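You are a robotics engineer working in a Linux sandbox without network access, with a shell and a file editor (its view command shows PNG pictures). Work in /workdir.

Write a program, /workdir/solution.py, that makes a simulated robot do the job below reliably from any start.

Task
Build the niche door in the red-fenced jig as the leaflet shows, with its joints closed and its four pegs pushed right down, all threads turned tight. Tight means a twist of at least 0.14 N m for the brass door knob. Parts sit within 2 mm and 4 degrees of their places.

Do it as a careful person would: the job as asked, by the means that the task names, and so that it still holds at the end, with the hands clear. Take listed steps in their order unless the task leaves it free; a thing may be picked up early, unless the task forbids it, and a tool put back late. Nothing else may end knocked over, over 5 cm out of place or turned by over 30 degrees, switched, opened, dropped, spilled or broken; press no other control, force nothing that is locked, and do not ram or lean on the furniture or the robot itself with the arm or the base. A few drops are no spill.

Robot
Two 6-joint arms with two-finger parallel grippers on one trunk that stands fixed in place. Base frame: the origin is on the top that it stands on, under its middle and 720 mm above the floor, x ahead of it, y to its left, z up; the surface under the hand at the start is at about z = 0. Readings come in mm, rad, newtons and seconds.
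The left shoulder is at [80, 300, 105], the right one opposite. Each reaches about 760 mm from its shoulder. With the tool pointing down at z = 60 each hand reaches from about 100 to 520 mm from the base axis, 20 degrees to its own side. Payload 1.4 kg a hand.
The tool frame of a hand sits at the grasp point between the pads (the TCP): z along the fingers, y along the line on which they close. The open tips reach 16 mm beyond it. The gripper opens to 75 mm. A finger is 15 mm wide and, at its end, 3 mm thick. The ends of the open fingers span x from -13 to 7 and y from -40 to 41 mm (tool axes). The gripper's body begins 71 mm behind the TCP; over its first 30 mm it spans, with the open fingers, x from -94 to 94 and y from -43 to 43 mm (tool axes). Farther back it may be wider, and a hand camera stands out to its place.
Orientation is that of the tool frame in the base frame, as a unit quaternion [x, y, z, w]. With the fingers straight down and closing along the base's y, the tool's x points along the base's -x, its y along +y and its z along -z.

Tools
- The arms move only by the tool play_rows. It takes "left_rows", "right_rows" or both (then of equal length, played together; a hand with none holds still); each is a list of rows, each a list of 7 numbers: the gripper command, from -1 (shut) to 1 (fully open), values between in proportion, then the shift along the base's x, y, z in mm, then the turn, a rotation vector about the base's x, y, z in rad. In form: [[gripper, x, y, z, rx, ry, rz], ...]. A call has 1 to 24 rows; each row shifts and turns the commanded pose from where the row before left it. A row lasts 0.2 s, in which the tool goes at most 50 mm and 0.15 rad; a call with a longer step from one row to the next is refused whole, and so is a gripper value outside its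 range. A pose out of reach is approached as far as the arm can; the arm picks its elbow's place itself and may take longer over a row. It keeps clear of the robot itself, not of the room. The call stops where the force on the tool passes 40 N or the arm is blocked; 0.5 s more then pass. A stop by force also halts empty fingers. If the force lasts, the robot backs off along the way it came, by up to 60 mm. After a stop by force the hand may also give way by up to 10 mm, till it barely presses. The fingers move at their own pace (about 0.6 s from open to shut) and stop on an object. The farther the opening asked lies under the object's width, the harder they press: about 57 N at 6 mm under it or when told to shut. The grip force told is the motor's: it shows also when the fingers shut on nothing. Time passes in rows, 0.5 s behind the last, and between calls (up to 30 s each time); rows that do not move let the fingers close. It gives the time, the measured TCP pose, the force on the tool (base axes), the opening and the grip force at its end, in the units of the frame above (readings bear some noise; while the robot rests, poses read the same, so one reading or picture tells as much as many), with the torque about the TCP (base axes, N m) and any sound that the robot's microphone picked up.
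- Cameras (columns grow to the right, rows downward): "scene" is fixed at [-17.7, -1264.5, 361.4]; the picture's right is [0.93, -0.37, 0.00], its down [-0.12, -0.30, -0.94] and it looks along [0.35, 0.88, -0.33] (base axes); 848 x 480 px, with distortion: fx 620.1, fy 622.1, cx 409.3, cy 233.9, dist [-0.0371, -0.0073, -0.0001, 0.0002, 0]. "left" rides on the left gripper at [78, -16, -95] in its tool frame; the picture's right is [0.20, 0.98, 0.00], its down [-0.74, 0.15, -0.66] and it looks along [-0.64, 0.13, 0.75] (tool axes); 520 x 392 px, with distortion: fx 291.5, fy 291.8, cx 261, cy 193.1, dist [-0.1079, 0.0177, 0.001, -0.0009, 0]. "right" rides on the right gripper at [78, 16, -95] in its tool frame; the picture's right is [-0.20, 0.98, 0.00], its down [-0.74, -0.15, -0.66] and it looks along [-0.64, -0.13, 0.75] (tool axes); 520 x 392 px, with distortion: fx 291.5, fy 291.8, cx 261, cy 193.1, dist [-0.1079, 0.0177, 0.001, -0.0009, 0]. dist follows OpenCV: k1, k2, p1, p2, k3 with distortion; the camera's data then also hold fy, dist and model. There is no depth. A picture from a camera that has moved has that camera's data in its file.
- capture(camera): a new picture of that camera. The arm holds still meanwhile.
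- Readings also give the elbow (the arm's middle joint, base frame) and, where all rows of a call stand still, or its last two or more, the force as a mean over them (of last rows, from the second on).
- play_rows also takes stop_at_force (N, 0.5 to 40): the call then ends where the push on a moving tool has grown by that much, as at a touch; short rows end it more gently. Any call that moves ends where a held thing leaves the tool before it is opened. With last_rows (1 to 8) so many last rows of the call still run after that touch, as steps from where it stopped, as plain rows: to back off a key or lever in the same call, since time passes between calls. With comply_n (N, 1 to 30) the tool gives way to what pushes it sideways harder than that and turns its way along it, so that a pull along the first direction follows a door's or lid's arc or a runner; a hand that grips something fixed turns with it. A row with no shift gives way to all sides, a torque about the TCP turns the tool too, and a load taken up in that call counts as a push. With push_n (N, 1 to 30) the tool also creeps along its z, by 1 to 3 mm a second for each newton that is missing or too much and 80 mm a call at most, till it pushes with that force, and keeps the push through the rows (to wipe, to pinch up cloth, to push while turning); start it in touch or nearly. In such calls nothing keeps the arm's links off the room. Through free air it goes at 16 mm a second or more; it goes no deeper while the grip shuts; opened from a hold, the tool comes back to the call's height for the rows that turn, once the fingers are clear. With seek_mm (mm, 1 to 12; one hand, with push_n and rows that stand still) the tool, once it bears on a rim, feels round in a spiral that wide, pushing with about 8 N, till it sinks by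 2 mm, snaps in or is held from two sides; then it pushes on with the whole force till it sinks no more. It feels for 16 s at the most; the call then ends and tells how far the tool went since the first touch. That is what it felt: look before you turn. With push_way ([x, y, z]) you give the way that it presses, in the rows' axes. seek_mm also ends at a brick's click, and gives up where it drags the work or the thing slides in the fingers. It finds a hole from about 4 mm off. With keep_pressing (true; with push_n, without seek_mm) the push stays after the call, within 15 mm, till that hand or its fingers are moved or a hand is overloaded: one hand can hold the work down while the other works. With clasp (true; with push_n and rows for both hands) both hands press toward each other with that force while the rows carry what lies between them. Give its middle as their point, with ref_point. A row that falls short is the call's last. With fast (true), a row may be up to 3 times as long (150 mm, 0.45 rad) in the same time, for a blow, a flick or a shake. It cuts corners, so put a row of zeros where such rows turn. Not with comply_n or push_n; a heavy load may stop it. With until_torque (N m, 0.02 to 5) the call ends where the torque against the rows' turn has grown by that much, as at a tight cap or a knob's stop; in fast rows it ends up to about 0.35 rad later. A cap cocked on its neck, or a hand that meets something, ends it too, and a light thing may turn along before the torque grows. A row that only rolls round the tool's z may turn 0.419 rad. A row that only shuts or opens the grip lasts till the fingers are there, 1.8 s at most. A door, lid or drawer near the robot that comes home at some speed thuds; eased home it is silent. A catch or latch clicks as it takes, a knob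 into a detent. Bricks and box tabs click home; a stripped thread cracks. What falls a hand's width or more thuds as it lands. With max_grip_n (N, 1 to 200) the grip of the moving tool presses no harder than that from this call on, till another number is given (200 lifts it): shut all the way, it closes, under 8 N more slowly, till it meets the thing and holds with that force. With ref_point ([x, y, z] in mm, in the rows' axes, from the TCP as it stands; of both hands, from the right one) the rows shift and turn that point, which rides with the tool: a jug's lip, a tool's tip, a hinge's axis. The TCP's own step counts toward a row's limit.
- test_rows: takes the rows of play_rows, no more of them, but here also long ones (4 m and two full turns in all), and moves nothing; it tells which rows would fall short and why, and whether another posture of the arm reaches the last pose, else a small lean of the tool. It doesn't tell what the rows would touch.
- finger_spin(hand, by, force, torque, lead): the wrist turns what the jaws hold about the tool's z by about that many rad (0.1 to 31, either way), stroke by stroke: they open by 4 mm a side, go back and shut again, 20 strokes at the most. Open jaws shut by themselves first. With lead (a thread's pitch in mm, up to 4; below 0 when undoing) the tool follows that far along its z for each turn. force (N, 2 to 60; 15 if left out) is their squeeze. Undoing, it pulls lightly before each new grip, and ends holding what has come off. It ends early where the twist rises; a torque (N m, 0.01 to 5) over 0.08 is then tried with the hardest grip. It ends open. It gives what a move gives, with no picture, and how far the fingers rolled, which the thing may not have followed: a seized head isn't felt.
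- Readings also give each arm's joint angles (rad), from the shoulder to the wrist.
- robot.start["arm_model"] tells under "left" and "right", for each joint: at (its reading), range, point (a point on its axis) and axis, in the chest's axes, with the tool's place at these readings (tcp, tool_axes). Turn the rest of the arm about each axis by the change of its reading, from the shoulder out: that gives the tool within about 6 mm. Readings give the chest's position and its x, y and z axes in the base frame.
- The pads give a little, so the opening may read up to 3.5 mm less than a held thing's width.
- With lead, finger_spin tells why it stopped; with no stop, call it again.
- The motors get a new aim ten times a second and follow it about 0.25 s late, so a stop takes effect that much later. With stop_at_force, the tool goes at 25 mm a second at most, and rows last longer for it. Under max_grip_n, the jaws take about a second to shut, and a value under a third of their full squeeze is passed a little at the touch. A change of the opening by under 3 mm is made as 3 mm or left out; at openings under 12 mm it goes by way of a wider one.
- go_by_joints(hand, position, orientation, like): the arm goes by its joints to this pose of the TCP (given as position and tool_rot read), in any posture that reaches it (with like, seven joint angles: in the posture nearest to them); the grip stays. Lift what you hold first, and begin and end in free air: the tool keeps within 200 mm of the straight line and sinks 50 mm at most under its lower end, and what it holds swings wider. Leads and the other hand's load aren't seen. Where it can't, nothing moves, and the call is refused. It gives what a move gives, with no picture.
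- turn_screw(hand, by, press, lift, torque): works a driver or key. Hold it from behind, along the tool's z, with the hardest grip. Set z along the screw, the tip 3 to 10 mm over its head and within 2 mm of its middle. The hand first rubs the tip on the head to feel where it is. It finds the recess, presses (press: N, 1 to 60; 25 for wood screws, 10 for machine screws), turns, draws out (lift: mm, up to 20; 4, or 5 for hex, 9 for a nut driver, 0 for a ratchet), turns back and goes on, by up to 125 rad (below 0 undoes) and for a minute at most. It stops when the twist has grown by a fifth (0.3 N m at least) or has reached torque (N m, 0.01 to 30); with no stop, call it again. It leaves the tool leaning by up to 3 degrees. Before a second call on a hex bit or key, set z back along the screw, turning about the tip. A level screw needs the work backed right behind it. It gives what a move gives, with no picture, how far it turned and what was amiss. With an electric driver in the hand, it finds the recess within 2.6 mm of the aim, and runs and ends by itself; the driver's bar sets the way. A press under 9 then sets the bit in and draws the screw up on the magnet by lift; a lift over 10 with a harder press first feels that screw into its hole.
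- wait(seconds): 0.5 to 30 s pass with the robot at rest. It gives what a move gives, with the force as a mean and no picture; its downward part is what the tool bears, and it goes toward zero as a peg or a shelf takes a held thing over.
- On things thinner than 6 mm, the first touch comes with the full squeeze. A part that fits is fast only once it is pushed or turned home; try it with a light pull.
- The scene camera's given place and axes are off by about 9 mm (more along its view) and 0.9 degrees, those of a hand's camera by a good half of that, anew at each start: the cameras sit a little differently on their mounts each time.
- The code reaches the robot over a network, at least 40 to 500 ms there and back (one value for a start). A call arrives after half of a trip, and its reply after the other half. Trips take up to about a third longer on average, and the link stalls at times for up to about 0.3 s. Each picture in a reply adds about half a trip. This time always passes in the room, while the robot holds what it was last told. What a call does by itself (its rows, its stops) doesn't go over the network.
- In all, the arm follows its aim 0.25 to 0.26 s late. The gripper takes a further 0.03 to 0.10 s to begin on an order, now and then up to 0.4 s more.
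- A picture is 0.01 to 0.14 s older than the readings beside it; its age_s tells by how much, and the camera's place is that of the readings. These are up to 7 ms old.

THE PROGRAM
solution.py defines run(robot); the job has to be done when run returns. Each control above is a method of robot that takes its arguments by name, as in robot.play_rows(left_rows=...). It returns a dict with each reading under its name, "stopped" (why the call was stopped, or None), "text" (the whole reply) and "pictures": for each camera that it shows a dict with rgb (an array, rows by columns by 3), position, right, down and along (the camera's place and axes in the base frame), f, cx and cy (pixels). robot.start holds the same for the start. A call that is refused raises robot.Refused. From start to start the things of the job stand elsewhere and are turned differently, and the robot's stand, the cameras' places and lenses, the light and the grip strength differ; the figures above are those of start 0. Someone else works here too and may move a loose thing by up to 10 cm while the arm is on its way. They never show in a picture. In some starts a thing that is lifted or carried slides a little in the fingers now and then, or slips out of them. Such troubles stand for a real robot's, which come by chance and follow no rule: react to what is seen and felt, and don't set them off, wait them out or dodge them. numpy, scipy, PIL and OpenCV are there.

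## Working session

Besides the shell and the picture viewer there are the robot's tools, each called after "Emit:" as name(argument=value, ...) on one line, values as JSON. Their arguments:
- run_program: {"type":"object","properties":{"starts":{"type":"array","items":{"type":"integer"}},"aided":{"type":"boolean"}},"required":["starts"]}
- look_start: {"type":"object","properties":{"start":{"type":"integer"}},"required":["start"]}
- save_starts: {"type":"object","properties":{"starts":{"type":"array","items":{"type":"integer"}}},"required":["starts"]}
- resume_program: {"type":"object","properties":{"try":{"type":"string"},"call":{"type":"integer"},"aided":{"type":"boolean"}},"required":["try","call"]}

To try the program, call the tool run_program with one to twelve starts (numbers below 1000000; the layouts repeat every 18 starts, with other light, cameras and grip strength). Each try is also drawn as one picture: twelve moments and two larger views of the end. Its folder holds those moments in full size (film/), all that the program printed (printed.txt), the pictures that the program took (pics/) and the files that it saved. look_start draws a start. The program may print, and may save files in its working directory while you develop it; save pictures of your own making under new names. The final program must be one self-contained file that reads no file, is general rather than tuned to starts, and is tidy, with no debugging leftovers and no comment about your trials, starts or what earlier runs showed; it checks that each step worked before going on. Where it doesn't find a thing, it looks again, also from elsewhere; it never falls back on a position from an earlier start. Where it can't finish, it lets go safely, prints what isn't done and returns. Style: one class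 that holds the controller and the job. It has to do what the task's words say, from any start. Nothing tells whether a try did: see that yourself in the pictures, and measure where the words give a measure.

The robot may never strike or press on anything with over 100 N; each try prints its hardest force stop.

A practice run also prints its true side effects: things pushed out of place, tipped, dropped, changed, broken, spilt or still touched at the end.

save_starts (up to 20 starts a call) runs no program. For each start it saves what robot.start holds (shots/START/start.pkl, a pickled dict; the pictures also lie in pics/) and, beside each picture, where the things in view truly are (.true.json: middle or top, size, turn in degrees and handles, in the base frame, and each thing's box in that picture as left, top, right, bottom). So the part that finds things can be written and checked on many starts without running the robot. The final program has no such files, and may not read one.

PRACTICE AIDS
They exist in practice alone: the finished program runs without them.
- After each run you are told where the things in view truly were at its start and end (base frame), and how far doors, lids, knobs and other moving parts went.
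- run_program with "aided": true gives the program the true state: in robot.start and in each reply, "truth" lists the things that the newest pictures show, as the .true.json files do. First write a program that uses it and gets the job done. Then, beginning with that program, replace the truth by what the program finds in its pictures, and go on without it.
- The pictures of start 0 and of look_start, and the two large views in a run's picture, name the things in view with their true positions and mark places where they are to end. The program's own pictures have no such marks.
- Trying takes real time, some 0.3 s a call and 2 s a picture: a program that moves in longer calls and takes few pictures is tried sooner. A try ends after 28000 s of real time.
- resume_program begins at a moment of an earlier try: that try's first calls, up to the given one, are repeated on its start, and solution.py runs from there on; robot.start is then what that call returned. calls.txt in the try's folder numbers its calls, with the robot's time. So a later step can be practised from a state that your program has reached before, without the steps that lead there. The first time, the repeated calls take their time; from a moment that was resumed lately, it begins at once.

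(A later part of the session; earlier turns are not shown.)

```bash
cd /workdir && sed -n 900,1260p solution.py
```

```text
        heights = np.zeros(MAP_SIZE, np.float32)
        solids = [carry(body.T, solid.corners) for body in self.known() if body is not without and not body.holder
                  for solid in body.shape.solids]
        solids += [lathe([(77, 170)], *arm.base[:2] + arm.error[12:14]) for arm in self.arms.values()]
        for corners in sorted(solids, key=lambda c: c[:, 2].max()):
            cells = np.round((corners[:, :2] - MAP_ORIGIN) / MAP_CELL).astype(np.int32)[:, ::-1]
            cv2.fillConvexPoly(heights, cv2.convexHull(cells.copy()), float(corners[:, 2].max()))
        width = 2 * int(margin / MAP_CELL) + 1
        return cv2.dilate(heights, cv2.getStructuringElement(cv2.MORPH_ELLIPSE, (width, width)))

    def clearance(self, hand, tools, opening, heights, load=None):
        """How far the hand, its wrist and what it carries stay above everything, at these tool poses."""
        arm, points = self.arms[hand], hand_points(opening)
        if load:
            points = np.vstack([points, carry(load.T, load.shape.points[::5])])
        wrist, z = spot(tools, arm.wrist), tools[..., :3, 2]
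        side = np.cross(UP, unit((wrist - arm.base) * [1, 1, 0]))
        motor = [wrist + 115 * unit(np.cross(z, side)) + 30 * (z + k * side) for k in (-1, 1)]
        points = np.concatenate([carry(tools, points), np.stack(motor, -2)], -2)
        return (points[..., 2] - height_at(heights, points)).min(-1)

    # ---- motion

    def note(self, reply):
        self.reading = {**self.reading, **reply}
        for hand in HANDS:
            self.take_reading(hand, self.reading)
        return reply["stopped"] or ("out of reach" if "out of reach" in reply.get("text", "") else None)

    def play(self, hand, steps, **options):
        """Plays steps of the commanded pose."""
        rows = [[self.arms[hand].grip, *map(float, step)] for step in steps]
        for first in range(0, len(rows), 24):
            stopped = self.note(self.robot.play_rows(**{hand + "_rows": rows[first:first + 24]}, **options))
            if stopped or self.dropped(hand):
                self.arms[hand].aim = None
                self.arms[hand].balked += [] if self.dropped(hand) else [self.tool(hand)]
                raise RuntimeError(f"the {hand} arm was stopped: {stopped or 'it lost its load'}")

    def dropped(self, hand):
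        load = self.held(hand)
        return load is not None and self.arms[hand].opening < WIDTHS[load.kind] - 6

    def press(self, hand, *path, force=np.zeros(3), stride=6.0):
        """Follows a path in touch with things, pressing with a force where they hold the tool to the path."""
        arm = self.arms[hand]
        aims = posture(arm, np.array([self.tool(hand), *path]))
        aims[1:] = [within_limits(arm, q, T) for q, T in zip(aims[1:], path)]
        aims[1:] += strain(arm, aims[1:], force)
        aims[0] = aims[0] if arm.aim is None else arm.aim
        reads = forward(arm, aims)[-1]
        steps = between(reads[:-1], reads[1:])
        parts = np.maximum(size(steps[:, :3]) / stride, size(steps[:, 3:]) / 0.12).astype(int) + 1
        arm.aim = aims[-1]
        self.play(hand, np.repeat(steps / parts[:, None], parts, axis=0))

    def glide(self, hand, *path, stride=20.0):
        """Moves through free air."""
        self.press(hand, *path, stride=stride)
        self.arms[hand].aim = None

    def settle(self, hand, target, within=1.0):
        """Goes to a pose close by and takes out what the soft joints leave over; tells whether it came near."""
        free = self.arms[hand].force
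        for attempt, bound in enumerate(within * np.array([1, 1, 1, 1.5, 2.5, 2.5])):
            miss = between(self.tool(hand), target)
            if size(miss[:3]) < bound and size(miss[3:]) < np.radians(0.4 * bound):
                break
            self.glide(hand, moved(target, -0.25 * miss * (attempt > 0)), stride=8.0)
            left = between(self.tool(hand), target)
            if self.arms[hand].force[2] - free[2] > 4.5 and left[2] < -2:
                self.glide(hand, moved(self.tool(hand), -left[:3]))
                return size(left[:3]) < 4
        return size(between(self.tool(hand), target)[:3]) < 4

    def travel(self, hand, target):
        """Goes up as far as needed, across by the joints, drawn in if that saves much height, and down to the target."""
        arm, load, start = self.arms[hand], self.held(hand), self.tool(hand)
        heights, opening = np.maximum(self.heights(margin=10), 30), 37.5 * (arm.grip + 1)
        opening = arm.opening if load else max(opening, arm.opening)
        ways = zip(*combinations(np.arange(min(start[2, 3], target[2, 3]), 260, 8), [0, 60, 130]))
        for level, tuck in sorted(ways, key=lambda way: way[0] + 0.7 * way[1]):
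            ends = np.array([moved(T, max(level - T[2, 3], 0) * UP) for T in (start, target)])
            first, last = inverse(arm, ends)
            count = int(max(np.abs(last - first) / [0.06, 0.06, 0.09, 0.1, 0.1, 0.1])) + 2
            path = forward(arm, np.linspace(first, last, count))[-1]
            path[:, 2, 3] = np.linspace(*ends[:, 2, 3], count)
            out, bow = path[:, :2, 3] - arm.base[:2], np.clip(2 * np.sin(np.linspace(0, np.pi, count)), 0, 1)
            path[:, :2, 3] -= unit(out) * np.clip(size(out) - 230, 0, tuck * bow)[:, None]
            path[[0, -1]] = ends
            dense = np.concatenate([moved(path[:-1], t * between(path[:-1], path[1:])) for t in (0, 0.33, 0.67, 1)])
            if self.clearance(hand, dense, opening, heights, load).min() > 12:
                self.glide(hand, *path, target, stride=28.0 if load else 40.0)
                return
        raise RuntimeError(f"the {hand} arm has no free way")

    def set_opening(self, hand, opening, force=200):
        self.arms[hand].grip = float(np.clip(opening / 37.5 - 1, -1, 1))
        self.play(hand, np.zeros((1, 6)), max_grip_n=force)

    def park(self, hand):
        arm, yaw = self.arms[hand], 80.0 if hand == "left" else -80.0
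        target = flat(*arm.base, yaw) @ pointing(210, 0, 130, 0, 5)
        if size(between(self.tool(hand), target)[:3]) > 30:
            self.travel(hand, target)

    def take_turn(self, hand):
        """Gets the other arm out of this one's way."""
        self.park(HANDS[1 - HANDS.index(hand)])

    # ---- finding things

    def revisit(self, view):
        """Puts the estimate back to the moment of a view and marks the pixels that known things leave open.

        Unexplained pixels show no known thing; vacant ones may also show the bare wood or the fence.
        """
        self.take_reading(view.hand, view.reading)
        view.camera = self.where(self.arms[view.hand].camera)
        masks = {(PLATE,): view.free.copy(), (PLATE, FENCE, PINE, OAK, BEAD): view.free.copy()}
        for body in self.known():
            for solid in body.shape.solids:
                points = carry(self.where(body), solid.corners)
                points = np.linspace(points[:, None], points[None], 7 if len(points) < 13 else 2).reshape(-1, 3)
                uv = project(view.lens, view.camera, points)
                uv = uv[uv[:, 0] != UNSEEN].round().astype(np.int32)
                for spared, mask in masks.items():
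                    if len(uv) and solid.material not in spared:
                        cv2.fillConvexPoly(mask, cv2.convexHull(uv), 0)
        view.unexplained, view.vacant = (cv2.erode(mask, np.ones((5, 5))) for mask in masks.values())

    def fit_jig(self, view, guess=None):
        """The fit of the jig with its stile to a view, or None if there is no fair one."""
        self.take_reading(view.hand, view.reading)
        if not any(arm.anchored for arm in self.arms.values()):
            self.assume(self.jig, guess, np.zeros(6))
            self.assume(self.grooved, guess @ flat(0, 0, PLATE_TOP, 180), RESTING)
            self.loosen_together([self.jig, self.grooved], spread((15, 15, 0), (0, 0, 4)))
        fit = self.fit(view, [self.jig, self.grooved], 3, guess)
        return fit if fit and fit.shares.min() > 0.6 and fit.counts.min() > 60 and fit.surprise < 60 else None

    def anchor(self, arm, views):
        """Ties an arm to the jig by the three views that fit best, each in its turn, as clutter misleads some."""
        guesses = []
        for view in views:
            self.revisit(view)
            view.unexplained = view.free
            guesses += footprint_guesses(view, "jig", np.zeros(MAP_SIZE))
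        options = [(guess.view, guess.poses[0]) for guess in sorted(guesses, key=lambda guess: -guess.score)[:7]]
        while options and arm.anchored < 3:
            supports = [fit.support if (fit := self.fit_jig(*option)) else 0 for option in options]
            fit = self.fit_jig(*options.pop(np.argmax(supports)))
            if not fit or fit.support < 0:
                break
            self.accept(fit)
            arm.anchored, options = arm.anchored + 1, [(view, None) for view, _ in options]
        if not any(arm.anchored for arm in self.arms.values()):
            self.jig.T = self.grooved.T = None

    def witnesses(self, views, kind, T):
        """The few views that show a thing at T best."""
        points = carry(T, SHAPES[kind].points[::4])
        shown = [sample(view.free, project(view.lens, view.camera, points[None])).mean() for view in views]
        worth = [share / size(view.camera[:3, 3] - T[:3, 3]) ** 2 for share, view in zip(shown, views)]
        return [views[k] for k in np.argsort(worth)[::-1][:4] if shown[k] > 0.3 and worth[k] > 0.3 * max(worth)]

    def weigh(self, kind, T, origin, witnesses):
        """Fits a guess to the view that it came from, and finds how well the witnesses bear it out."""
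        body, fits = self.trial, []
        body.kind, body.shape = kind, SHAPES[kind]
        self.assume(body, T, doubt_of(kind, T, 25 if kind == "leaflet" else 8))
        self.take_reading(origin.hand, origin.reading)
        fit = self.fit(origin, [body], starts=8)
        if fit and fit.shares[0] > 0.6:
            self.assume(body, fit.poses[1], doubt_of(kind, T, 2.5))
            for view in witnesses:
                self.take_reading(view.hand, view.reading)
                fits.append(self.fit(view, [body], starts=2))
        fits, T, body.T = [fit for fit in fits if fit], body.T, None
        credible = fits and np.average([fit.shares[0] for fit in fits], weights=[fit.counts[0] for fit in fits]) > 0.6
        return Record(kind=kind, T=T, support=sum(fit.support for fit in fits) if credible else -np.inf)

    def missing(self, kinds):
        return [body for body in self.bodies if body.kind in kinds and body.T is None and body is not self.trial]

    def occupied(self, kind, point):
        """Whether a known part is at this point; pegs and the knob may sit within a board."""
        return any((solid.faces[:, :3] @ spot(inv(self.where(body)), point) + solid.faces[:, 3]).max() < 4
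                   for body in self.known() if body is not self.jig and (kind not in ROUND or body.kind in ROUND)
                   for solid in body.shape.solids)

    def seats(self, part):
        """The poses close to where a round part was lost at which it would sit, more or less deep, in a seat."""
        places = [self.door(step.place) @ step.place for step in self.steps if step.parts[0].kind == part.kind]
        return [moved(T, lift * UP) for T in places if part.kind in ROUND and size((T - part.last)[:2, 3]) < 60
                for lift in (0, 5, 10)]

    def discover(self, views, kinds):
        """Finds in the views what is missing of these kinds of things, which may be taken for each other."""
        guesses, heights = [], self.heights(margin=0)
        for view in views if self.missing(kinds) else []:
            self.revisit(view)
            for kind in kinds:
                guesses += (blob_guesses if kind in ROUND else footprint_guesses)(view, kind, heights)
        for part in self.missing(kinds):
            if part.last is not None:
                guesses.append(fallen_guess(views, part, heights, self.random))
                guesses[-1].poses += self.seats(part)
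        guesses.sort(key=lambda guess: -guess.score)
        for _ in range(25):
            guesses = [guess for guess in guesses if guess.view is None or not self.occupied(guess.kind, guess.centre)]
            if not guesses or not self.missing(kinds):
                break
            first = guesses[0]
            reach = (70, 20, 99) if first.kind in BOARDS else 5 if first.kind in ROUND else (40, 150, 99)
            near = [g for g in guesses if (np.abs((g.centre - first.centre) @ first.poses[0][:3, :3]) < reach).all()]
            rivals = [g for kind in kinds for g in [g for g in near if g.kind == kind][:4 // len(kinds)]]
            guesses = [guess for guess in guesses if not among(guess, rivals)]
            witnesses = self.witnesses(views, first.kind, first.poses[0])
            best = max((self.weigh(g.kind, T, g.view or [*witnesses, *views][0], witnesses) for g in rivals for T in g.poses),
                       key=lambda trial: trial.support)
            if best.support > 8 and self.missing([best.kind]) and not self.occupied(best.kind, spot(best.T, 10 * UP)):
                body = self.missing([best.kind])[0]
                self.assume(body, best.T, doubt_of(best.kind, best.T, 3))
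                if not any([among(body, self.study(view, starts=2)) for view in witnesses]):
                    body.T = None

    def examine(self, views):
        """Finds in the views what is still missing."""
        for hand, arm in self.arms.items():
            if not arm.anchored:
                self.anchor(arm, [view for view in views if view.hand == hand])
        views = [view for view in views if self.arms[view.hand].anchored]
        for view in views:
            self.revisit(view)
        for view in sorted(views, key=lambda view: size(view.camera[:2, 3] - self.jig.T[:2, 3])):
            self.study(view, starts=3)
        for kinds in (["leaflet"], BOARDS, ROUND):
            self.discover(views, kinds)
        for hand in HANDS:
            self.take_reading(hand, self.reading)

    def vantages(self, rings, shift=0):
        return [(hand, flat(*self.arms[hand].base, side * (bearing + shift)) @ pointing(radius, 0, height, 0, pitch))
                for hand, side in zip(HANDS, (1, -1)) for radius, height, pitch, bearings in rings for bearing in bearings]

    def viewpoints(self, point, distance):
        """A few easy tool poses from which a hand camera sees a point from different sides, clear of the fingers."""
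        yaw, pitch = combinations(np.arange(0, 360, 30), [0, 10, 20, 30, 40])
        tools = pointing(*point, yaw, pitch) @ pose(distance * np.array([0.37, 0, -0.93]) - [78, 0, -94])
        heights = np.maximum(self.heights(margin=20), 40) + 15
        costs = np.array([self.effort(hand, tools, 0, heights) + pitch / 25
                          + size(tools[:, :3, 3] - self.tool(hand)[:3, 3]) / 400 for hand in HANDS])
        for _ in range(3):
            hand, choice = np.unravel_index(costs.argmin(), costs.shape)
            if np.isfinite(costs[hand, choice]):
                yield HANDS[hand], tools[choice]
            costs[:, np.abs(wrap(yaw - yaw[choice])) < 50] = np.inf

    def look_from(self, hand, T):
        self.take_turn(hand)
        self.arms[hand].grip = SHUT
        self.travel(hand, T)
        return self.capture(hand)

    def tour(self, vantages):
        self.examine([self.look_from(hand, T) for hand, T in vantages])

    def survey(self):
        """Calibrates the cameras and looks round until the jig and all parts are found."""
        for hand in HANDS:
            self.calibrate_mount(hand, self.robot.start["pictures"][hand])
        for rings, shift in ((RINGS[:2], 0), (RINGS[2:], 0), (RINGS, -15)):
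            self.tour(self.vantages(rings, shift))
            if not self.missing(SHAPES) and all(arm.anchored for arm in self.arms.values()):
                break
        if self.missing(["jig", *WIDTHS]):
            raise RuntimeError("not found: " + ", ".join(body.kind for body in self.missing(SHAPES)))
        self.table_span = [extreme(body.T[1, 3] for body in self.known()) for extreme in (min, max)]

    def search(self, part):
        """Finds a part anew, looking first around where it was."""
        last = part.last = self.where(part)
        rounds = [list(self.viewpoints(last[:3, 3] * [1, 1, 0], 300))]
        for shift in (0, -15):
            vantages = self.vantages(RINGS, shift)
            order = np.argsort([size(spot(T, (-130, 0, 0))[:2] - last[:2, 3]) for _, T in vantages])
            rounds += [[vantages[k] for k in sorted(batch)] for batch in np.split(order, [4, 12])]
        part.T = part.holder = None
        try:
            for vantages in rounds[:2 if part.fitted else None]:
                self.tour(vantages)
                if part.T is not None:
                    return
            if not part.fitted:
                raise RuntimeError(f"the {part.kind} shows nowhere")
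        finally:
            if part.T is None:
                self.assume(part, last, RESTING)

    # ---- choosing grips

    def grips(self, part):
        """Tool poses in the part's frame with their costs, and the part's turns that leave it looking the same."""
        if part.kind in ROUND:
            offset, yaw, pitch, roll = combinations([0], [0], [0, 8, 16, 24, 32, 40, 46, 51, -10, -20], [0])
            ways = flat(yaw=np.arange(0, 360, 5))
        else:
            offset, yaw, pitch, roll = combinations(np.array([0, 0.4, -0.4, 0.8, -0.8]) * GRIP_SPANS[part.kind], [0, 180],
                                                    [0, 10, 20, 28, 35, -12], [0, 9, -9])
            ways = np.eye(4)[None]
        poses = about(0, roll) @ grip_poses(offset, yaw, pitch, TIP_HEIGHTS[part.kind])
        poses[:, 1:3, 3] += np.c_[roll / 6, np.abs(roll) / 3]
        if part.kind in ROUND:
            # A lying part is taken near its top at a slant, so that the opposite slant stands it up; or just to move it.
            top, height = (11, 0.8) if part.kind == "peg" else (1, 5)
            lying = grip_poses([top, top, 0, 0, 0], [180, 0, 0, 0, 0], np.array([47, -38, 0, 15, 30]), height)
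            poses = np.vstack([poses, inv(ATTITUDES[part.kind][1]) @ lying])
            offset, roll, pitch = np.r_[offset, np.zeros(5)], np.r_[roll, np.zeros(5)], np.r_[pitch, -43, 52, 90, 105, 120]
        if part.kind == "peg":
            ways = np.vstack([ways, pose((0, 0, 36)) @ about(1, 180) @ ways])
        return Record(poses=poses, pitch=pitch, roll=roll, ways=ways,
                      costs=np.abs(pitch) / 25 + np.abs(offset) / 40 + 0.3 * (pitch < 0))

    def effort(self, hand, tools, opening, heights):
        """How awkward these tool poses are for an arm, more so where it has balked; infinite where it cannot work."""
        arm = self.arms[hand]
        room = np.minimum(leeway(arm, tools), leeway(arm, moved(tools, 35 * UP)) + 0.08)
        cost = np.where(room > -0.01, 0.2 / np.clip(room, 0.05, 0.4) - 0.2 + 200 * np.maximum(0.05 - room, 0), np.inf)
        cost += np.maximum(170 - size((tools[..., :3, 3] - arm.base)[..., :2]), 0) / 15
        cost += np.maximum(185 - size(spot(tools, arm.wrist) - arm.base - arm.points[1, 2] * UP), 0) / 8
        for T in arm.balked:
            cost += 5 * ((size((tools - T)[..., :2, 3]) < 35) & ((tools * T)[..., :3, :3].sum((-1, -2)) > 2.96))
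        possible = np.isfinite(cost)
        if possible.any():
            free = self.clearance(hand, tools[possible], opening, heights) > -1
            cost[possible] += np.where(free, 0, np.inf)
        return cost

    def resting_places(self, part, margin=16):
        """Level places on the table or the jig's plate: poses by position and yaw, and which of them are free."""
        low, high = np.clip(self.table_span, -470, 470)
        x, y, yaw = (v.reshape(-1, 12) for v in
                     combinations(np.arange(170, 460, 45), np.arange(low, high, 45), np.arange(0, 360, 30)))
        places = flat(x, y, 0, yaw)
        if part.kind in ROUND:
            places = np.vstack([places, places @ ATTITUDES[part.kind][1]])
        outline = carry(places, part.shape.points[::3])
        level = height_at(self.heights(part, margin), outline).max(-1)
        places[..., 2, 3] += level
        free = (level - height_at(self.heights(part, margin=0), outline).min(-1) < 0.5) & (level < PLATE_TOP + 1)
        return places[free.any(1)], free[free.any(1)]

    def plan(self, parts, goals, upright=False):
        """The next carry: one of the parts to one of the goals, or else to a place where it can be taken anew.

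        Each goal is a list of poses that the part must be brought to in one grip.
        """
        direct, indirect = [], []
        for part in parts:
            grips, heights, width = self.grips(part), self.heights(part), WIDTHS[part.kind]
```

```bash
cd /workdir && sed -n 1260,1610p solution.py
```

```text
            grips, heights, width = self.grips(part), self.heights(part), WIDTHS[part.kind]
            takes = part.T @ grips.ways[:, None] @ grips.poses
            starts, ends = {}, {}
            for hand in HANDS:
                start = self.effort(hand, takes, width + GRIP_ROOM, heights) + np.abs(grips.roll) / 4
                end = self.effort(hand, goals[:, :, None] @ grips.poses, width + 6, heights).max(1) + 1.5 * grips.costs
                end[:, upright & (grips.pitch != 0) | (grips.roll != 0)] = np.inf
                end += 1.5 * ((goals[:, None, -1] @ grips.poses)[..., 1, 0] > 0.7) * (part.kind == "rail")
                starts[hand], ends[hand] = start, end
                grip = np.argmin(start.min(0) + end.min(0))
                way, goal = start[:, grip].argmin(), end[:, grip].argmin()
                direct.append(Record(cost=start[way, grip] + end[goal, grip], part=part, hand=hand, goal=goal,
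                                     way=grips.ways[way], hold=grips.poses[grip], rest=None))
            indirect.append((part, grips, heights, starts, ends))
        plans = direct
        if min(plan.cost for plan in direct) > REGRIP_COST:
            plans = direct + [plan for options in indirect for plan in self.stop_overs(goals, *options)]
        best = min(plans, key=lambda plan: plan.cost)
        return best if np.isfinite(best.cost) else None

    def stop_overs(self, goals, part, grips, heights, starts, ends):
        """For each hand, the best carry to a resting place: one that allows the last carry, or else lies nearer."""
        places, free = self.resting_places(part)
        if not len(places) or not any(np.isfinite(end.min()) for end in ends.values()):
            return
        there = {hand: self.effort(hand, places[:, :, None] @ grips.poses, WIDTHS[part.kind] + GRIP_ROOM, heights)
                 + np.where(free, 0, np.inf)[..., None] for hand in HANDS}
        onward = np.min([(there[hand] + ends[hand].min(0)).min(-1) for hand in HANDS], axis=0)
        if part.kind in ROUND:
            standing = places[..., 2, 2] > 0.5
            slanted = np.min([there[hand][..., -5:-3].min(-1) for hand in HANDS], axis=0)
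            onward = np.where(standing, onward.min(1, keepdims=True), np.minimum(onward, slanted + 2 * REGRIP_COST))
        goal = goals[:, 0, :2, 3].mean(0)
        distance = size(places[..., :2, 3] - goal)
        nearer = np.where(distance < size(part.T[:2, 3] - goal) - 60, 30 + distance / 50, np.inf)
        onward = np.minimum(onward, nearer) + distance / 400
        for hand in HANDS:
            cost = there[hand] + starts[hand].min(0) + np.minimum(grips.costs, 2.5) / 2 + onward[..., None]
            place, yaw, grip = np.unravel_index(cost.argmin(), cost.shape)
            way = starts[hand][:, grip].argmin()
            yield Record(cost=cost[place, yaw, grip] + REGRIP_COST - 1, part=part, hand=hand, goal=None,
                         way=grips.ways[way], hold=grips.poses[grip], rest=places[place, yaw])

    # ---- taking and putting down

    def fetch(self, parts, goals, upright=False, lift=20):
        """Gets one of the parts into a grip that suits one of the goals; gives the plan that did it."""
        for _ in range(8):
            plan = self.plan(parts, goals, upright)
            if plan is None and lift:
                (self.drag if parts[0].kind in BOARDS else self.free_round)(parts)
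                continue
            if plan is None or plan.rest is not None and not lift:
                break
            if plan.part.kind in ROUND:
                plan.part.T, plan.way = plan.part.T @ plan.way, np.eye(4)
            if self.take(plan.hand, plan.part, plan.way @ plan.hold):
                self.rise(plan.hand, lift)
                if plan.rest is None:
                    return plan
                self.put_down(plan.hand, plan.part, plan.rest)
        raise RuntimeError(f"no {parts[0].kind} could be taken")

    def drag(self, parts):
        """Draws a board that no grip suits toward an arm and into the open, with the shut fingertips on one of its ends."""
        options = []
        steps = carry(flat(yaw=np.arange(0, 360, 30)), [(55, 0, 0)])[:, 0]
        for part in parts:
            outline = carry(part.T, part.shape.points[::3])
            swept = outline + steps[:, None, None] * np.array([0.3, 0.6, 1.1])[:, None, None]
            blocked = (height_at(self.heights(part, margin=2), swept) > part.T[2, 3] + 1).any((1, 2))
            crowded = (height_at(self.heights(part, margin=26), outline + steps[:, None]) > part.T[2, 3] + 1).mean(1)
            for tip in carry(part.T, DRAG_SPOTS[part.kind] * np.array([[1, 1, 1], [-1, 1, 1]])):
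                for hand, arm in self.arms.items():
                    out = tip - arm.base
                    pitch = np.arange(0, 48, 6)
                    tools = pose(tip) @ grip_poses(0, np.degrees(np.arctan2(out[1], out[0])), pitch, 0)
                    cost = self.effort(hand, tools, 0, self.heights(part)) + pitch / 30
                    gain = 10 * crowded + np.abs(size(out + steps) - 350) / 40 + np.where(blocked, np.inf, 0)
                    options.append((cost.min() + gain.min(), part, hand, tools[cost.argmin()], steps[gain.argmin()]))
        cost, part, hand, tool, step = min(options, key=lambda option: option[0])
        if not np.isfinite(cost):
            raise RuntimeError(f"no {part.kind} can be reached")
        self.take_turn(hand)
        self.arms[hand].grip = SHUT
        self.travel(hand, moved(tool, 25 * UP))
        tool = inv(part.T) @ tool
        if self.sight(hand, part):
            tool = part.T @ tool
            self.settle(hand, moved(tool, 4 * UP), within=2.0)
            for share in np.linspace(0, 1, 5):
                self.press(hand, moved(tool, share * step), force=-4 * UP + 2 * share * unit(step), stride=4.0)
            went = between(tool, self.tool(hand))[:3] * [1, 1, 0]
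            self.press(hand, self.tool(hand))
            self.rise(hand, 50)
            lever = tool[:3, 3] - part.T[:3, 3]
            turn = np.cross(lever, went)[2] / (lever[:2] @ lever[:2] + GRIP_SPANS[part.kind] ** 2 / 2)
            self.assume(part, moved(part.T, np.r_[went - np.cross(turn * UP, lever), turn * UP]), spread((8, 8, 0.1), (0.05, 0.05, 6)))
            self.sight(hand, part)

    def free_round(self, parts):
        """Looks again at a round part that no grip suits; a peg that lies along an edge is moved off it by its ends."""
        part = parts[0]
        self.search(part)
        middle, axis = spot(part.T, 18 * UP), part.T[:3, 2]
        level = flat(*middle[:2], middle[2] - 5, np.degrees(np.arctan2(axis[1], axis[0])))
        yaw, shift, pitch = combinations([90, -90], [0, 4, -2], [0, 15, 30, 42])
        tools = level @ flat(yaw=yaw) @ grip_poses(shift, 0, pitch, 0.8)
        costs = np.array([np.min([self.effort(hand, tools, 36 + GRIP_ROOM, self.heights(part, margin)) - margin
                                  for margin in (0, 2, 4)], axis=0) + pitch / 30 for hand in HANDS])
        if part.kind != "peg" or abs(axis[2]) > 0.3 or not np.isfinite(costs.min()):
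            raise RuntimeError(f"no grip suits the {part.kind}")
        hand, choice = np.unravel_index(costs.argmin(), costs.shape)
        part.T = level @ ATTITUDES["peg"][1]
        if self.take(HANDS[hand], part, inv(part.T) @ tools[choice]):
            self.rise(HANDS[hand], 20)
            self.set_aside(HANDS[hand], part)

    def sight(self, hand, part):
        """Looks for a part where it is expected, and around there; tells whether it has kept its place."""
        before = part.T
        self.loosen(part.slot, spread((3, 3, 0), (0, 0, 0 if part.kind in ROUND else 2)))
        if not self.look(hand, part, starts=4):
            self.search(part)
            return False
        return size(between(before, part.T)[:3]) < 12

    def take(self, hand, part, grip):
        """Grips a part; False if that has to be planned anew."""
        width = width_in(grip, part.kind)
        self.take_turn(hand)
        self.arms[hand].grip = (width + GRIP_ROOM) / 37.5 - 1
        self.travel(hand, moved(part.T @ grip, 35 * UP))
        if not self.sight(hand, part):
            return False
        self.settle(hand, moved(part.T @ grip, 30 * UP), within=2.0)
        self.glide(hand, moved(part.T @ grip, 4 * UP), stride=10.0)
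        if not (self.look(hand, part) and self.settle(hand, part.T @ grip)):
            self.rise(hand, 35)
            return False
        lying = inv(self.tool(hand)) @ part.T
        self.set_opening(hand, 0)
        if abs(self.arms[hand].opening - width + 1) > 3.5:
            self.set_opening(hand, width + GRIP_ROOM)
            self.rise(hand, 35)
            return False
        lying[1, 3] -= spot(lying, spot(inv(lying), (0, 0, 9)) * [part.kind in BOARDS, 0, 1])[1]
        self.assume(part, lying, spread((1.5, 0.3, 1.5), (0.7 if part.kind in ROUND else 0.3, 1.5, 0.5)), hand)
        return True

    def rise(self, hand, height):
        self.glide(hand, moved(self.tool(hand), height * UP), stride=12.0)

    def tool_for(self, part, T):
        """The tool pose that puts a held part at T."""
        return T @ inv(part.T)

    def check_hold(self, hand, part):
        """Measures how a held part lies in the fingers, where it may have slid; False if it should show and does not."""
        view, T = self.capture(hand), self.where(part)
        if len(visible_edges(view, self.where(self.arms[hand].camera), part.shape, T, [(part.shape, T)])[0]) < 12:
            self.study(view)
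            return True
        for scale, starts in ((1, 4), (4, 16)):
            self.loosen(part.slot, spread((1.5 * scale, 0.1, 1.5 * scale), (0.1, 1.5 * scale, 0.1)))
            if among(part, self.study(view, starts)):
                return True
        return False

    def let_go(self, hand, part, rest, room=GRIP_ROOM):
        """Opens the fingers from a part that rests as at the given pose, wherever it has got to on that level."""
        width = width_in(inv(part.T), part.kind)
        rest = moved(rest, between(rest, self.where(part)) * [1, 1, 0, 0, 0, 1])
        self.assume(part, rest, doubt_of(part.kind, rest, 2))
        self.set_opening(hand, width + room)

    def put_down(self, hand, part, T):
        self.travel(hand, self.tool_for(part, moved(T, 15 * UP)))
        self.check_hold(hand, part)
        self.settle(hand, self.tool_for(part, moved(T, 4 * UP)), within=1.2)
        for push in (1, 2, 3.5):
            self.press(hand, self.tool_for(part, T), force=-push * UP, stride=3.0)
            if self.where(part)[2, 3] < T[2, 3] + 0.3:
                break
        self.let_go(hand, part, T)
        self.rise(hand, 35)
        self.look(hand, part)

    def set_aside(self, hand, part):
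        """Puts a held part down at a free place close by."""
        places, free = self.resting_places(part, 26 if part.kind == "peg" else 16)
        places = places[free]
        cost = self.effort(hand, places @ inv(part.T), width_in(inv(part.T), part.kind) + GRIP_ROOM, self.heights())
        cost += size(places[:, :2, 3] - self.tool(hand)[:2, 3]) / 100 + 5 * (places[:, 2, 2] < 0.5)
        self.put_down(hand, part, places[cost.argmin()])

    # ---- sliding the boards together

    def stile_at(self, place):
        """The stile that a place is reckoned from: a peg or the knob goes by the one that it sits in."""
        return self.studded if place[2, 3] > 0 and place[1, 3] < -100 else self.grooved

    def door(self, place=np.eye(4)):
        """The door's frame as seen from a place: on the plate under the grooved stile's middle, with the jig's axes."""
        stile = self.stile_at(place)
        return stile.T @ inv(STILE_PLACES[stile.kind])

    def offset(self, part, place):
        """How far a part is from its place: shift in the door's axes, then turn."""
        door = self.jig.T @ flat(z=PLATE_TOP) if part is self.grooved else self.door(place)
        return between(place, inv(door) @ self.where(part))

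    def begun(self, parts, place):
        """The part, if any, that lies at a place or on its way into it."""
        for part in parts:
            miss = self.offset(part, place)
            if part.kind in ROUND:
                if size(miss[:2]) < 5 and miss[2] < (13 if part.kind == "peg" else 9) and self.where(part)[2, 2] > 0.9:
                    return part
            elif abs(miss[0]) < 15 and mouth_of(part, place) - 8 < miss[1] < 25 and abs(miss[2]) < 4 and abs(miss[5]) < 0.4:
                return part
        return None

    def guided(self, board, place):
        """Whether a board is so far in, with both of its corners, that a push will bring it home."""
        miss = self.offset(board, place)
        enough = min(mouth_of(board, place) + 40, -PUSHED[board.kind] - 8)
        return self.begun([board], place) is board and miss[1] - 80 * abs(miss[5]) > enough and abs(miss[5]) < 0.07

    def unsettle(self, part, mm):
        """Allows for the door's parts, and one that is being added, having been shifted by about so many mm."""
        touched = [body for body in self.known()
                   if (body.fitted or body is part or body is self.grooved) and not body.holder]
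        self.loosen_together(touched, spread((0.5, 1.5 * mm, 0), (0, 0, 0.2)))
        for body in touched:
            self.loosen(body.slot, spread(0.15, 0) if body.kind in ROUND else spread((0.5, mm, 0), (0, 0, 0.4)))
        return touched

    def review(self, hand, part):
        """Looks at the door after it was touched; tells whether the part shows."""
        self.unsettle(part, 1)
        return self.look(hand, part, starts=4)

    def confirm(self, hand, part):
        """Finds where a part lies that was just let go: from here, from higher up, or else by a search."""
        if not self.review(hand, part):
            self.rise(hand, 30)
            self.loosen(part.slot, spread((3, 4, 3 * (part.kind in ROUND)), (0, 0, 3)))
            if not self.look(hand, part, starts=12):
                self.search(part)

    def inspect(self, part):
        """Looks at the door from above, then at each part that has not shown, and searches for it if need be."""
        closed = self.begun([self.studded], STILE_PLACES["studded stile"])
        unseen = [body for body in self.unsettle(part, 3) if not (closed and body.kind in ("rail", "slat"))]
        vantages, target = islice(self.viewpoints(spot(self.door(), (0, -100, 19)), 280), 1), None
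        while unseen:
            for hand, T in vantages:
                shown = self.study(self.look_from(hand, T), starts=8)
                unseen = [body for body in unseen if not (among(body, shown) and self.pinned(body))]
                if not among(target, unseen):
                    break
            if among(target, unseen):
                self.search(unseen.pop(0))
            if unseen:
                target = unseen[0]
                vantages = self.viewpoints(spot(target.T, 19 * UP), 250)

    def pinned(self, body):
        """Whether the pictures have fixed how far a part is slid into the jig."""
        return self.covariance[body.slot[1], body.slot[1]] < self.covariance[self.jig.slot[1], self.jig.slot[1]] + 5

    def lay_down(self, parts, place, short, aside=0.0):
        """Lays one of the parts on the plate before its mouth, in a grip that reaches to short mm before its place.

        A part that is stuck on its way is drawn back instead. Gives the slide that starts there, with a light grip,
        so that the part lies flat.
        """
        stuck, start = self.begun(parts, place), np.array([aside, mouth_of(parts[0], place) - 11, 0])
        goals = self.door() @ pose([[start, (0, -short, 0)]]) @ place
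        plan = self.fetch([stuck], goals, lift=0) if stuck else self.fetch(parts, goals)
        hand, part = plan.hand, plan.part
        if not stuck:
            self.travel(hand, self.tool_for(part, self.door() @ pose(start + 14 * UP) @ place))
            if not self.check_hold(hand, part):
                raise RuntimeError(f"the {part.kind} does not show in the fingers")
            self.settle(hand, self.tool_for(part, self.door() @ pose(start + 10 * UP) @ place), within=1.2)
            self.look(hand)
        slide = Record(hand=hand, part=part, door=self.door(), home=place @ inv(part.T), place=place, pivot=spot(place, 10 * UP))
        if stuck:
            for y in np.linspace(self.progress(slide)[1], start[1], 6)[1:]:
                self.lean(slide, (0, y, 0), (0, -1.5, -1))
        else:
            self.settle(hand, slide.door @ pose(start + 3 * UP) @ slide.home)
        self.lean(slide, start, (0, 0, -2))
        self.set_opening(hand, 0, LIGHT_GRIP)
        slide.opening = self.arms[hand].opening
        return slide

    def progress(self, slide):
        """Where the slide's pivot, which rides with the tool, is from its end, in the door's axes."""
        return spot(inv(slide.door) @ self.tool(slide.hand) @ inv(slide.home), slide.pivot) - slide.pivot

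    def lean(self, slide, offset, force, yaw=0.0, stride=6.0):
        """Sends the pivot to an offset from the slide's end, pressing with a force; both are in the door's axes."""
        self.press(slide.hand, slide.door @ flat(*(slide.pivot + offset), yaw) @ pose(-slide.pivot) @ slide.home,
                   force=slide.door[:3, :3] @ force, stride=stride)

    def twisted(self, slide):
        """Whether the board has caught and turned in the light grip, which pries the fingers apart."""
        return self.arms[slide.hand].opening > slide.opening + 1.2

    def advance(self, slide, goal, sideways=0.0, aside=0.0):
        """Slides on in short pushes; tells whether the part got to the goal."""
        push = 1.5
        while push < 6 and not self.twisted(slide):
            before = self.progress(slide)[1]
            self.lean(slide, (aside, min(before + 16, goal), 0), (sideways, push, -2))
            if self.progress(slide)[1] > goal - 2:
                return True
            push += 2 * (self.progress(slide)[1] < before + 3)
        return False

    def creep(self, slide, goal, sideways, yaw):
        """Slides on in steps too light to twist a part that catches; tells whether it got to the goal."""
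        stalls = 0
        while self.progress(slide)[1] < goal - 1.5:
            if stalls == 3 or self.twisted(slide):
                return False
            before = self.progress(slide)[1]
            self.lean(slide, (0.6 * sideways, min(before + 4, goal), 0), (sideways, 1 + 0.75 * stalls, -2), yaw, stride=2.0)
            stalls = stalls + 1 if self.progress(slide)[1] < before + 1.5 else 0
        return True

    def thread_in(self, slide, mouth):
        """Works a slat into the rails' grooves: askew with one corner, then, moved over to that side, with the other.

        It does not push on while it moves over, or it would drag the loose rail along that it has come up against.
        """
        for sideways in (2.0, 2.5, 3.0, -2.0, -2.5, -3.0, 3.5, -3.5):
            skew = 4 * np.sign(sideways)
            if abs(sideways) in (2, 3.5):
                self.lean(slide, (0, mouth - 9, 0), (0, -1, -2), skew / 2)
            self.lean(slide, (-0.5 * sideways, mouth - 4, 0), (-0.8 * sideways, -0.5, -2), skew)
            self.creep(slide, mouth + 3.5, -0.6 * sideways, skew)
            self.lean(slide, (0.6 * sideways, min(self.progress(slide)[1], mouth + 3), 0), (sideways, -0.3, -2), 0.75 * skew)
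            if self.creep(slide, mouth + 17, 0.8 * sideways, skew / 4):
                return True
        return False

    def feel_on(self, slide, mouth):
```

```bash
cd /workdir && sed -n 1610,1945p solution.py
```

```text
    def feel_on(self, slide, mouth):
        """Works the studded stile onto the rails' tenons, sweeping it sideways along their ends."""
        for sweep in (1.5, -1.5, 2.0, -2.0, 2.5, -2.5, 3.0, -3.0):
            self.lean(slide, (0, mouth - 8, 0), (-sweep / 2, 0, -2), -np.sign(sweep))
            if self.creep(slide, mouth + 14, -0.7 * sweep, -np.sign(sweep)) or self.creep(slide, mouth + 14, sweep, 0):
                return True
        return False

    def leave(self, slide, room):
        """Lets go of the board where it is, which may be short of where the fingers have got to."""
        self.lean(slide, self.progress(slide) * [1, 1, 0], (0, 0, 0))
        self.let_go(slide.hand, slide.part, slide.door @ slide.place, room)
        beyond = max(self.offset(slide.part, slide.place)[1], 0)
        self.assume(slide.part, moved(slide.part.T, -beyond * slide.door[:3, 1]), spread((1.5, 2 + beyond, 0.1), (0.05, 0.05, 1.5)))

    def slide_rail(self, rails, place):
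        """Leads the tenon into the stile's groove, along it to the mortise, and home."""
        rail, out = self.begun(rails, place), np.sign(place[0, 3])
        if rail is None or not self.guided(rail, place):
            slide = self.lay_down(rails, place, 0, -3.5 * out)
            self.advance(slide, -27, aside=-2.5 * out)
            for sideways in (3, 4.5, 6):
                here = self.progress(slide)[1]
                self.lean(slide, (0, here, 0), (sideways * out, 0, -2), yaw=-sideways * out / 1.5)
                self.lean(slide, (0, here + 4, 0), (sideways * out / 2, 3, -2), yaw=-sideways * out / 3)
                self.advance(slide, 0, sideways=out)
                if self.progress(slide)[1] > -18:
                    self.lean(slide, (0, 0, 0), (2 * out, 5, -2))
                    break
            self.leave(slide, 12)
            # The inner finger nudges the rail against the fence, which leaves the most room for the slats.
            rail, here = slide.part, self.progress(slide)[1]
            self.lean(slide, (0, here, 3), (0, 0, 0))
            self.lean(slide, (7 * out, here, 3), (2 * out, 0, 0))
            self.lean(slide, (out, here, 3), (0, 0, 0))
            self.glide(slide.hand, slide.door @ pose((out, here, 45)) @ slide.home, stride=10.0)
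            self.confirm(slide.hand, rail)
        if self.guided(rail, place) and self.offset(rail, place)[1] < -1.5:
            self.push_home(rail, place)
        return rail

    def slide_board(self, boards, place):
        """Slides a slat or the studded stile in as far as the leading finger has room, and pushes it home."""
        board, short = self.begun(boards, place), PUSHED[boards[0].kind]
        if board is None or not self.guided(board, place):
            slide = self.lay_down(boards, place, short)
            if (self.thread_in if slide.part.kind == "slat" else self.feel_on)(slide, mouth_of(slide.part, place)):
                self.advance(slide, -short)
            self.leave(slide, 7)
            self.glide(slide.hand, slide.door @ pose(self.progress(slide) * [1, 1, 0] + 35 * UP) @ slide.home, stride=10.0)
            board = slide.part
            self.confirm(slide.hand, board)
        if self.guided(board, place):
            self.push_home(board, place)
        return board

    def stance(self, points, yaws, heights):
        """The hand and the tool's axes that bring the shut fingertips most easily to all of these points."""
        yaw, pitch = combinations(yaws, [0, 10, 20, 28, 35])
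        axes = grip_poses(0, yaw, pitch, 0)
        tools = pose(points)[:, None] @ axes
        costs = np.array([self.effort(hand, tools, 0, heights).max(0) + pitch / 15 for hand in HANDS])
        if not np.isfinite(costs.min()):
            raise RuntimeError("a place on the door cannot be reached")
        hand, choice = np.unravel_index(costs.argmin(), costs.shape)
        return HANDS[hand], axes[choice]

    def push_home(self, part, place, aside=0.0):
        """Pushes a part toward the back fence with the shut fingertips, harder as long as it is short of its place."""
        door, gap = self.door(), self.offset(part, place)[1]
        tip = np.array([place[0, 3] + aside, carry(place, part.shape.points)[:, 1].min() - 3.5, 3])
        hand, axes = self.stance(carry(door, [tip + [0, gap - 8, 0], tip - [0, 4, 0]]),
                                 heading(door) + np.array([0, 180]), self.heights(part))
        home = inv(door) @ pose(spot(door, tip)) @ axes
        slide = Record(hand=hand, door=door, home=home, pivot=home[:3, 3])
        self.take_turn(hand)
        self.arms[hand].grip = SHUT
        self.travel(hand, door @ pose((0, gap - 9, 18)) @ slide.home)
        self.look(hand)
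        self.settle(hand, door @ pose((0, gap - 9, 0)) @ slide.home, within=1.5)
        for force in (1.5, 4, 10, 17, 25):
            while True:
                before = self.progress(slide)[1]
                self.lean(slide, (0, min(before + 16, 0), 0), (0, force, 0))
                if not before + 3 < self.progress(slide)[1] < -3:
                    break
            if force >= 10 and self.progress(slide)[1] > 0:
                break
        reached = min(self.progress(slide)[1], 0)
        self.lean(slide, (0, reached - 6, 0), (0, 0, 0))
        self.glide(hand, door @ pose((0, reached - 8, 50)) @ slide.home)
        self.assume(part, door @ pose((0, reached, 0)) @ place, spread((1, 3, 0.1), (0.05, 0.05, 1)))
        slack = self.offset(self.grooved, STILE_PLACES[self.grooved.kind])[1]
        for body in self.unsettle(part, abs(slack) / 3):
            body.T = moved(body.T, -slack * door[:3, 1])
        self.confirm(hand, part)

    # ---- pegs and knob

    def enter(self, parts, place, rim, goal, swing=0):
        """Gets one of the round parts into a hole or onto the stud, from its rim to a goal, both in mm over its place.

        The grip can then swing by so many degrees. Gives the slide that leads down to the place.
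        """
        turns, stuck = place @ flat(yaw=np.arange(0, 360, 15)), self.begun(parts, place)
        goals = self.door(place) @ np.stack([moved(turns, (rim + 7) * UP), turns @ flat(yaw=swing / 2), turns @ flat(yaw=swing)], 1)
        plan = self.fetch([stuck], goals, swing != 0, lift=0) if stuck else self.fetch(parts, goals, swing != 0)
        hand, part, place = plan.hand, plan.part, turns[plan.goal]
        if stuck:
            place = flat(*place[:3, 3], heading(inv(self.door(place)) @ self.where(part)))
        else:
            self.travel(hand, self.tool_for(part, self.door(place) @ moved(place, (rim + 19) * UP)))
            if not self.check_hold(hand, part):
                raise RuntimeError(f"the {part.kind} does not show in the fingers")
            for _ in range(2):
                if not self.settle(hand, self.tool_for(part, self.door(place) @ moved(place, (rim + 7) * UP)), within=0.7):
                    raise RuntimeError(f"the {part.kind} does not get to its seat")
                self.look(hand)
        home = place @ inv(part.T)
        slide = Record(hand=hand, part=part, door=self.door(place), home=home, pivot=home[:3, 3])
        if not stuck and not self.sink(slide, rim, goal):
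            raise RuntimeError(f"the {part.kind} does not find its seat")
        return slide

    def sink(self, slide, rim, goal):
        """Lowers a part from the rim to the goal; tells whether it got there.

        Where it stays on the rim it is stroked across, only toward the back fence: the other way opens the joints.
        """
        for x, stops in [(0, (0, 3.5))] + [(x, (-4.5, 0, 4.5)) for x in (0, 2, -2, 4, -4, 1, -1, 3, -3)]:
            self.settle(slide.hand, slide.door @ pose((x, stops[0], rim + 2)) @ slide.home, within=0.8)
            self.lean(slide, (x, stops[0], rim - 2.5), (0, 0, 0), stride=3.0)
            for y in stops:
                depth = self.progress(slide)[2]
                self.lean(slide, (x, y, depth), (0, 1.3 * (y > stops[0]), -2.5), stride=3.0)
                for push in (4, 5, 6):
                    self.lean(slide, self.progress(slide) - UP, (0, 0.4, -push), stride=3.0)
                    before, depth = depth, self.progress(slide)[2]
                    if not goal < depth < rim + 5:
                        return depth < rim and size(self.progress(slide)[:2]) < 9
                    if depth > before - 0.8:
                        break
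            self.lean(slide, self.progress(slide) * [1, 1, 0] + (rim + 2) * UP, (0, 0, 0), stride=3.0)
        return False

    def release(self, hand, part, place):
        """Lets go of a round part that sits in its hole or on the stud; a peg that is not far in may lean."""
        self.press(hand, self.tool(hand))
        T = inv(self.door(place)) @ self.where(part)
        lean = 5 if part.kind == "peg" and T[2, 3] > place[2, 3] + 4 else 0.05
        T = self.door(place) @ flat(*place[:2, 3], T[2, 3], heading(T))
        self.attach(part, T, self.stile_at(place), spread((0.3, 0.3, 1.2), (lean, lean, 0.05)))
        self.set_opening(hand, WIDTHS[part.kind] + 14)

    def drive_peg(self, pegs, place):
        """Pushes a peg down. Where it stops on the tenon the joint is open, and is drawn or else pushed shut."""
        slide = self.enter(pegs, place, 17, 11.7)
        for push in (5, 10, 16, 22):
            self.lean(slide, self.progress(slide) * [1, 1, 0], (0, 0, -push), stride=3.0)
            if push > 5 and self.progress(slide)[2] < 0:
                break
            for side in (0, 1, -1) * (push < 16):
                if self.progress(slide)[2] > 5:
                    self.lean(slide, self.progress(slide) + (side, 1, 0), (1.5 * side, 3, -2), stride=3.0)
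        self.lean(slide, self.progress(slide), (0, 0, -1))
        self.release(slide.hand, slide.part, place)
        self.rise(slide.hand, 25)
        self.confirm(slide.hand, slide.part)
        if self.begun([slide.part], place) and self.offset(slide.part, place)[2] > 5:
            self.push_home(self.studded, STILE_PLACES["studded stile"], aside=0.7 * place[0, 3])
            self.loosen(slide.part.slot, spread((1, 2, 5), (4, 4, 0)))
        return slide.part

    def swing(self, hand, hold, step, room):
        """Tool poses that turn a grip in steps about the knob's axis, while the joints keep some room."""
        T = self.where(self.knob)
        tools = flat(*T[:3, 3], heading(T) + step * np.arange(25)) @ hold
        return tools[:1 + np.argmin(np.r_[leeway(self.arms[hand], tools[1:]) > room, False])]

    def regrip_knob(self, hand, place, force):
        knob, hold = self.knob, self.grips(self.knob).poses[0]
        self.release(hand, knob, place)
        back = self.swing(hand, hold, 10, 0.15)
        self.glide(hand, *back)
        knob.T = back[-1] @ inv(hold)
        self.review(hand, knob)
        self.settle(hand, knob.T @ hold)
        lying = inv(self.tool(hand)) @ knob.T
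        self.set_opening(hand, 0, force)
        lying[1, 3] = 0
        self.assume(knob, lying, spread(0.5, 0.3), hand)

    def turn_knob(self, hand, step, pieces, twists, limit):
        """Turns the knob clockwise until the twist is up by a limit on its usual run; tells whether it came to that."""
        path = self.swing(hand, inv(self.knob.T), -step, 0.1)
        for piece in np.array_split(path, min(pieces, len(path))):
            self.press(hand, *piece, force=-1.5 * UP)
            twists.append(self.arms[hand].torque[2])
            if twists[-1] > min(np.median(twists), 0.15) + limit:
                return True
        return False

    def screw_knob(self, knobs, place):
        """Runs the knob down in a grip that slips before the thread could strip, then tightens it by its twist."""
        hand, twists = self.enter(knobs, place, 11, 6.5, swing=-120).hand, [0.0] * 3
        self.set_opening(hand, 0, TURNING_GRIP)
        for _ in range(20):
            if self.turn_knob(hand, 10, 6, twists, SNUG):
                self.regrip_knob(hand, place, 200)
                if self.turn_knob(hand, 1.2, 25, twists, TIGHT):
                    self.release(hand, self.knob, place)
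                    self.rise(hand, 30)
                    self.confirm(hand, self.knob)
                    return self.knob
            self.regrip_knob(hand, place, TURNING_GRIP)
        raise RuntimeError("the knob does not tighten")

    # ---- the job as a whole

    def leaflet_steps(self):
        """The steps in their order, each with the parts to choose from, the place in the door and the work."""
        steps = [(f"rail {k + 1}", self.rails, flat(102.5 * side, -97.5, 0, 90 * side), self.slide_rail)
                 for k, side in enumerate((1, -1))]
        steps += [(f"slat {k + 1}", self.slats, flat(0, -45 - 50 * k), self.slide_board) for k in range(3)]
        steps += [("studded stile", [self.studded], STILE_PLACES["studded stile"], self.slide_board)]
        steps += [(f"peg {k + 1}", self.pegs, flat(x, y, 2), self.drive_peg)
                  for k, (y, x) in enumerate(zip(*combinations([-6.5, -188.5], [103, -103])))]
        steps += [("knob", [self.knob], flat(0, -195, 19), self.screw_knob),
                  ("door against the back fence", [self.grooved], STILE_PLACES["grooved stile"], self.square_up)]
        return [Record(name=name, parts=parts, place=place, work=work, part=None, tries=0)
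                for name, parts, place, work in steps]

    def square_up(self, *_):
        """Pushes the door back into the jig, in which the knob's twist has shifted it."""
        self.push_home(self.studded, STILE_PLACES["studded stile"], aside=40)
        return self.grooved

    def seated(self, part, place):
        miss = self.offset(part, place)
        if part.kind in ROUND:
            return size(miss[:2]) < 4 and miss[2] < 1.8
        gap = 1.5 if part.kind in STILE_PLACES else 3.5
        return abs(miss[0]) < 2.5 and -gap < miss[1] < 4 and abs(miss[2]) < 3 and abs(miss[5]) < np.radians(2.5)

    def come_apart(self, step):
        """Whether a finished step has to be done again. A slat that is short is pushed home by the next board."""
        gap = -self.offset(step.part, step.place)[1]
        if step.part.kind == "rail" and not self.studded.fitted and gap > 4:
            return True
        if step.part is self.studded and not all(peg.fitted for peg in self.pegs) and gap > 2.2:
            return True
        return self.begun([step.part], step.place) is None

    def recover(self, place):
        """Frees the hands after a mishap: what they hold is left in its seat or set aside, what they lost is looked for."""
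        for hand, arm in self.arms.items():
            part, arm.aim, lost = self.held(hand), None, self.dropped(hand)
            if lost:
                self.assume(part, self.where(part), RESTING)
                self.set_opening(hand, 20)
            elif part and self.begun([part], place) is None:
                self.rise(hand, 25)
                self.set_aside(hand, part)
            elif part and part.kind in ROUND:
                self.release(hand, part, place)
            elif part:
                self.let_go(hand, part, self.door() @ place, 7)
            if self.tool(hand)[2, 3] < 85:
                self.rise(hand, 95 - self.tool(hand)[2, 3])
            if lost:
                self.unsettle(None, 2)
                self.search(part)

    def take_stock(self, part):
        """Inspects the door, and marks the steps that have come undone."""
        self.inspect(part)
        undone = [step for step in self.steps if step.part and self.come_apart(step)]
        for step in undone:
            step.part.fitted, step.part = False, None
        return undone

    def attempt(self, step):
        """Does a step, and marks it as done if the pictures then show it to be."""
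        parts = [part for part in step.parts if not part.fitted]
        if step.tries > 1:
            self.recover(step.place)
            if self.take_stock(self.begun(parts, step.place)):
                return
        part = step.work(parts, step.place)
        self.take_stock(part)
        if self.seated(part, step.place):
            step.part, part.fitted = part, True

    def build(self):
        while step := next((step for step in self.steps if step.part is None), None):
            if step.tries == 7 or self.reading["clock"] > 6000:
                raise RuntimeError(f"the step '{step.name}' keeps failing")
            step.tries += 1
            try:
                self.attempt(step)
            except self.troubles as trouble:
                print(f"Trying again: {trouble}.")

    def stand_back(self):
        """Ends with one hand parked and the other high over the door."""
        for hand, T in islice(self.viewpoints(spot(self.door(), (0, -100, 19)), 430), 1):
            self.take_turn(hand)
            self.travel(hand, T)

    def withdraw(self):
        """Puts down whatever is still held and gets both hands clear of the work."""
        place = next((step.place for step in self.steps if step.part is None), np.eye(4))
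        for action, argument in [(self.recover, place)] + [(self.park, hand) for hand in HANDS]:
            try:
                action(argument)
            except self.troubles as trouble:
                print(f"While withdrawing: {trouble}.")

    def run(self):
        try:
            self.survey()
            self.build()
            self.stand_back()
        except self.troubles as trouble:
            print(f"Giving up: {trouble}.")
            self.withdraw()
        undone = [step.name for step in self.steps if step.part is None]
        print("Not done: " + ", ".join(undone) + "." if undone else "The door is built.")


def run(robot):
    DoorBuilder(robot).run()
```

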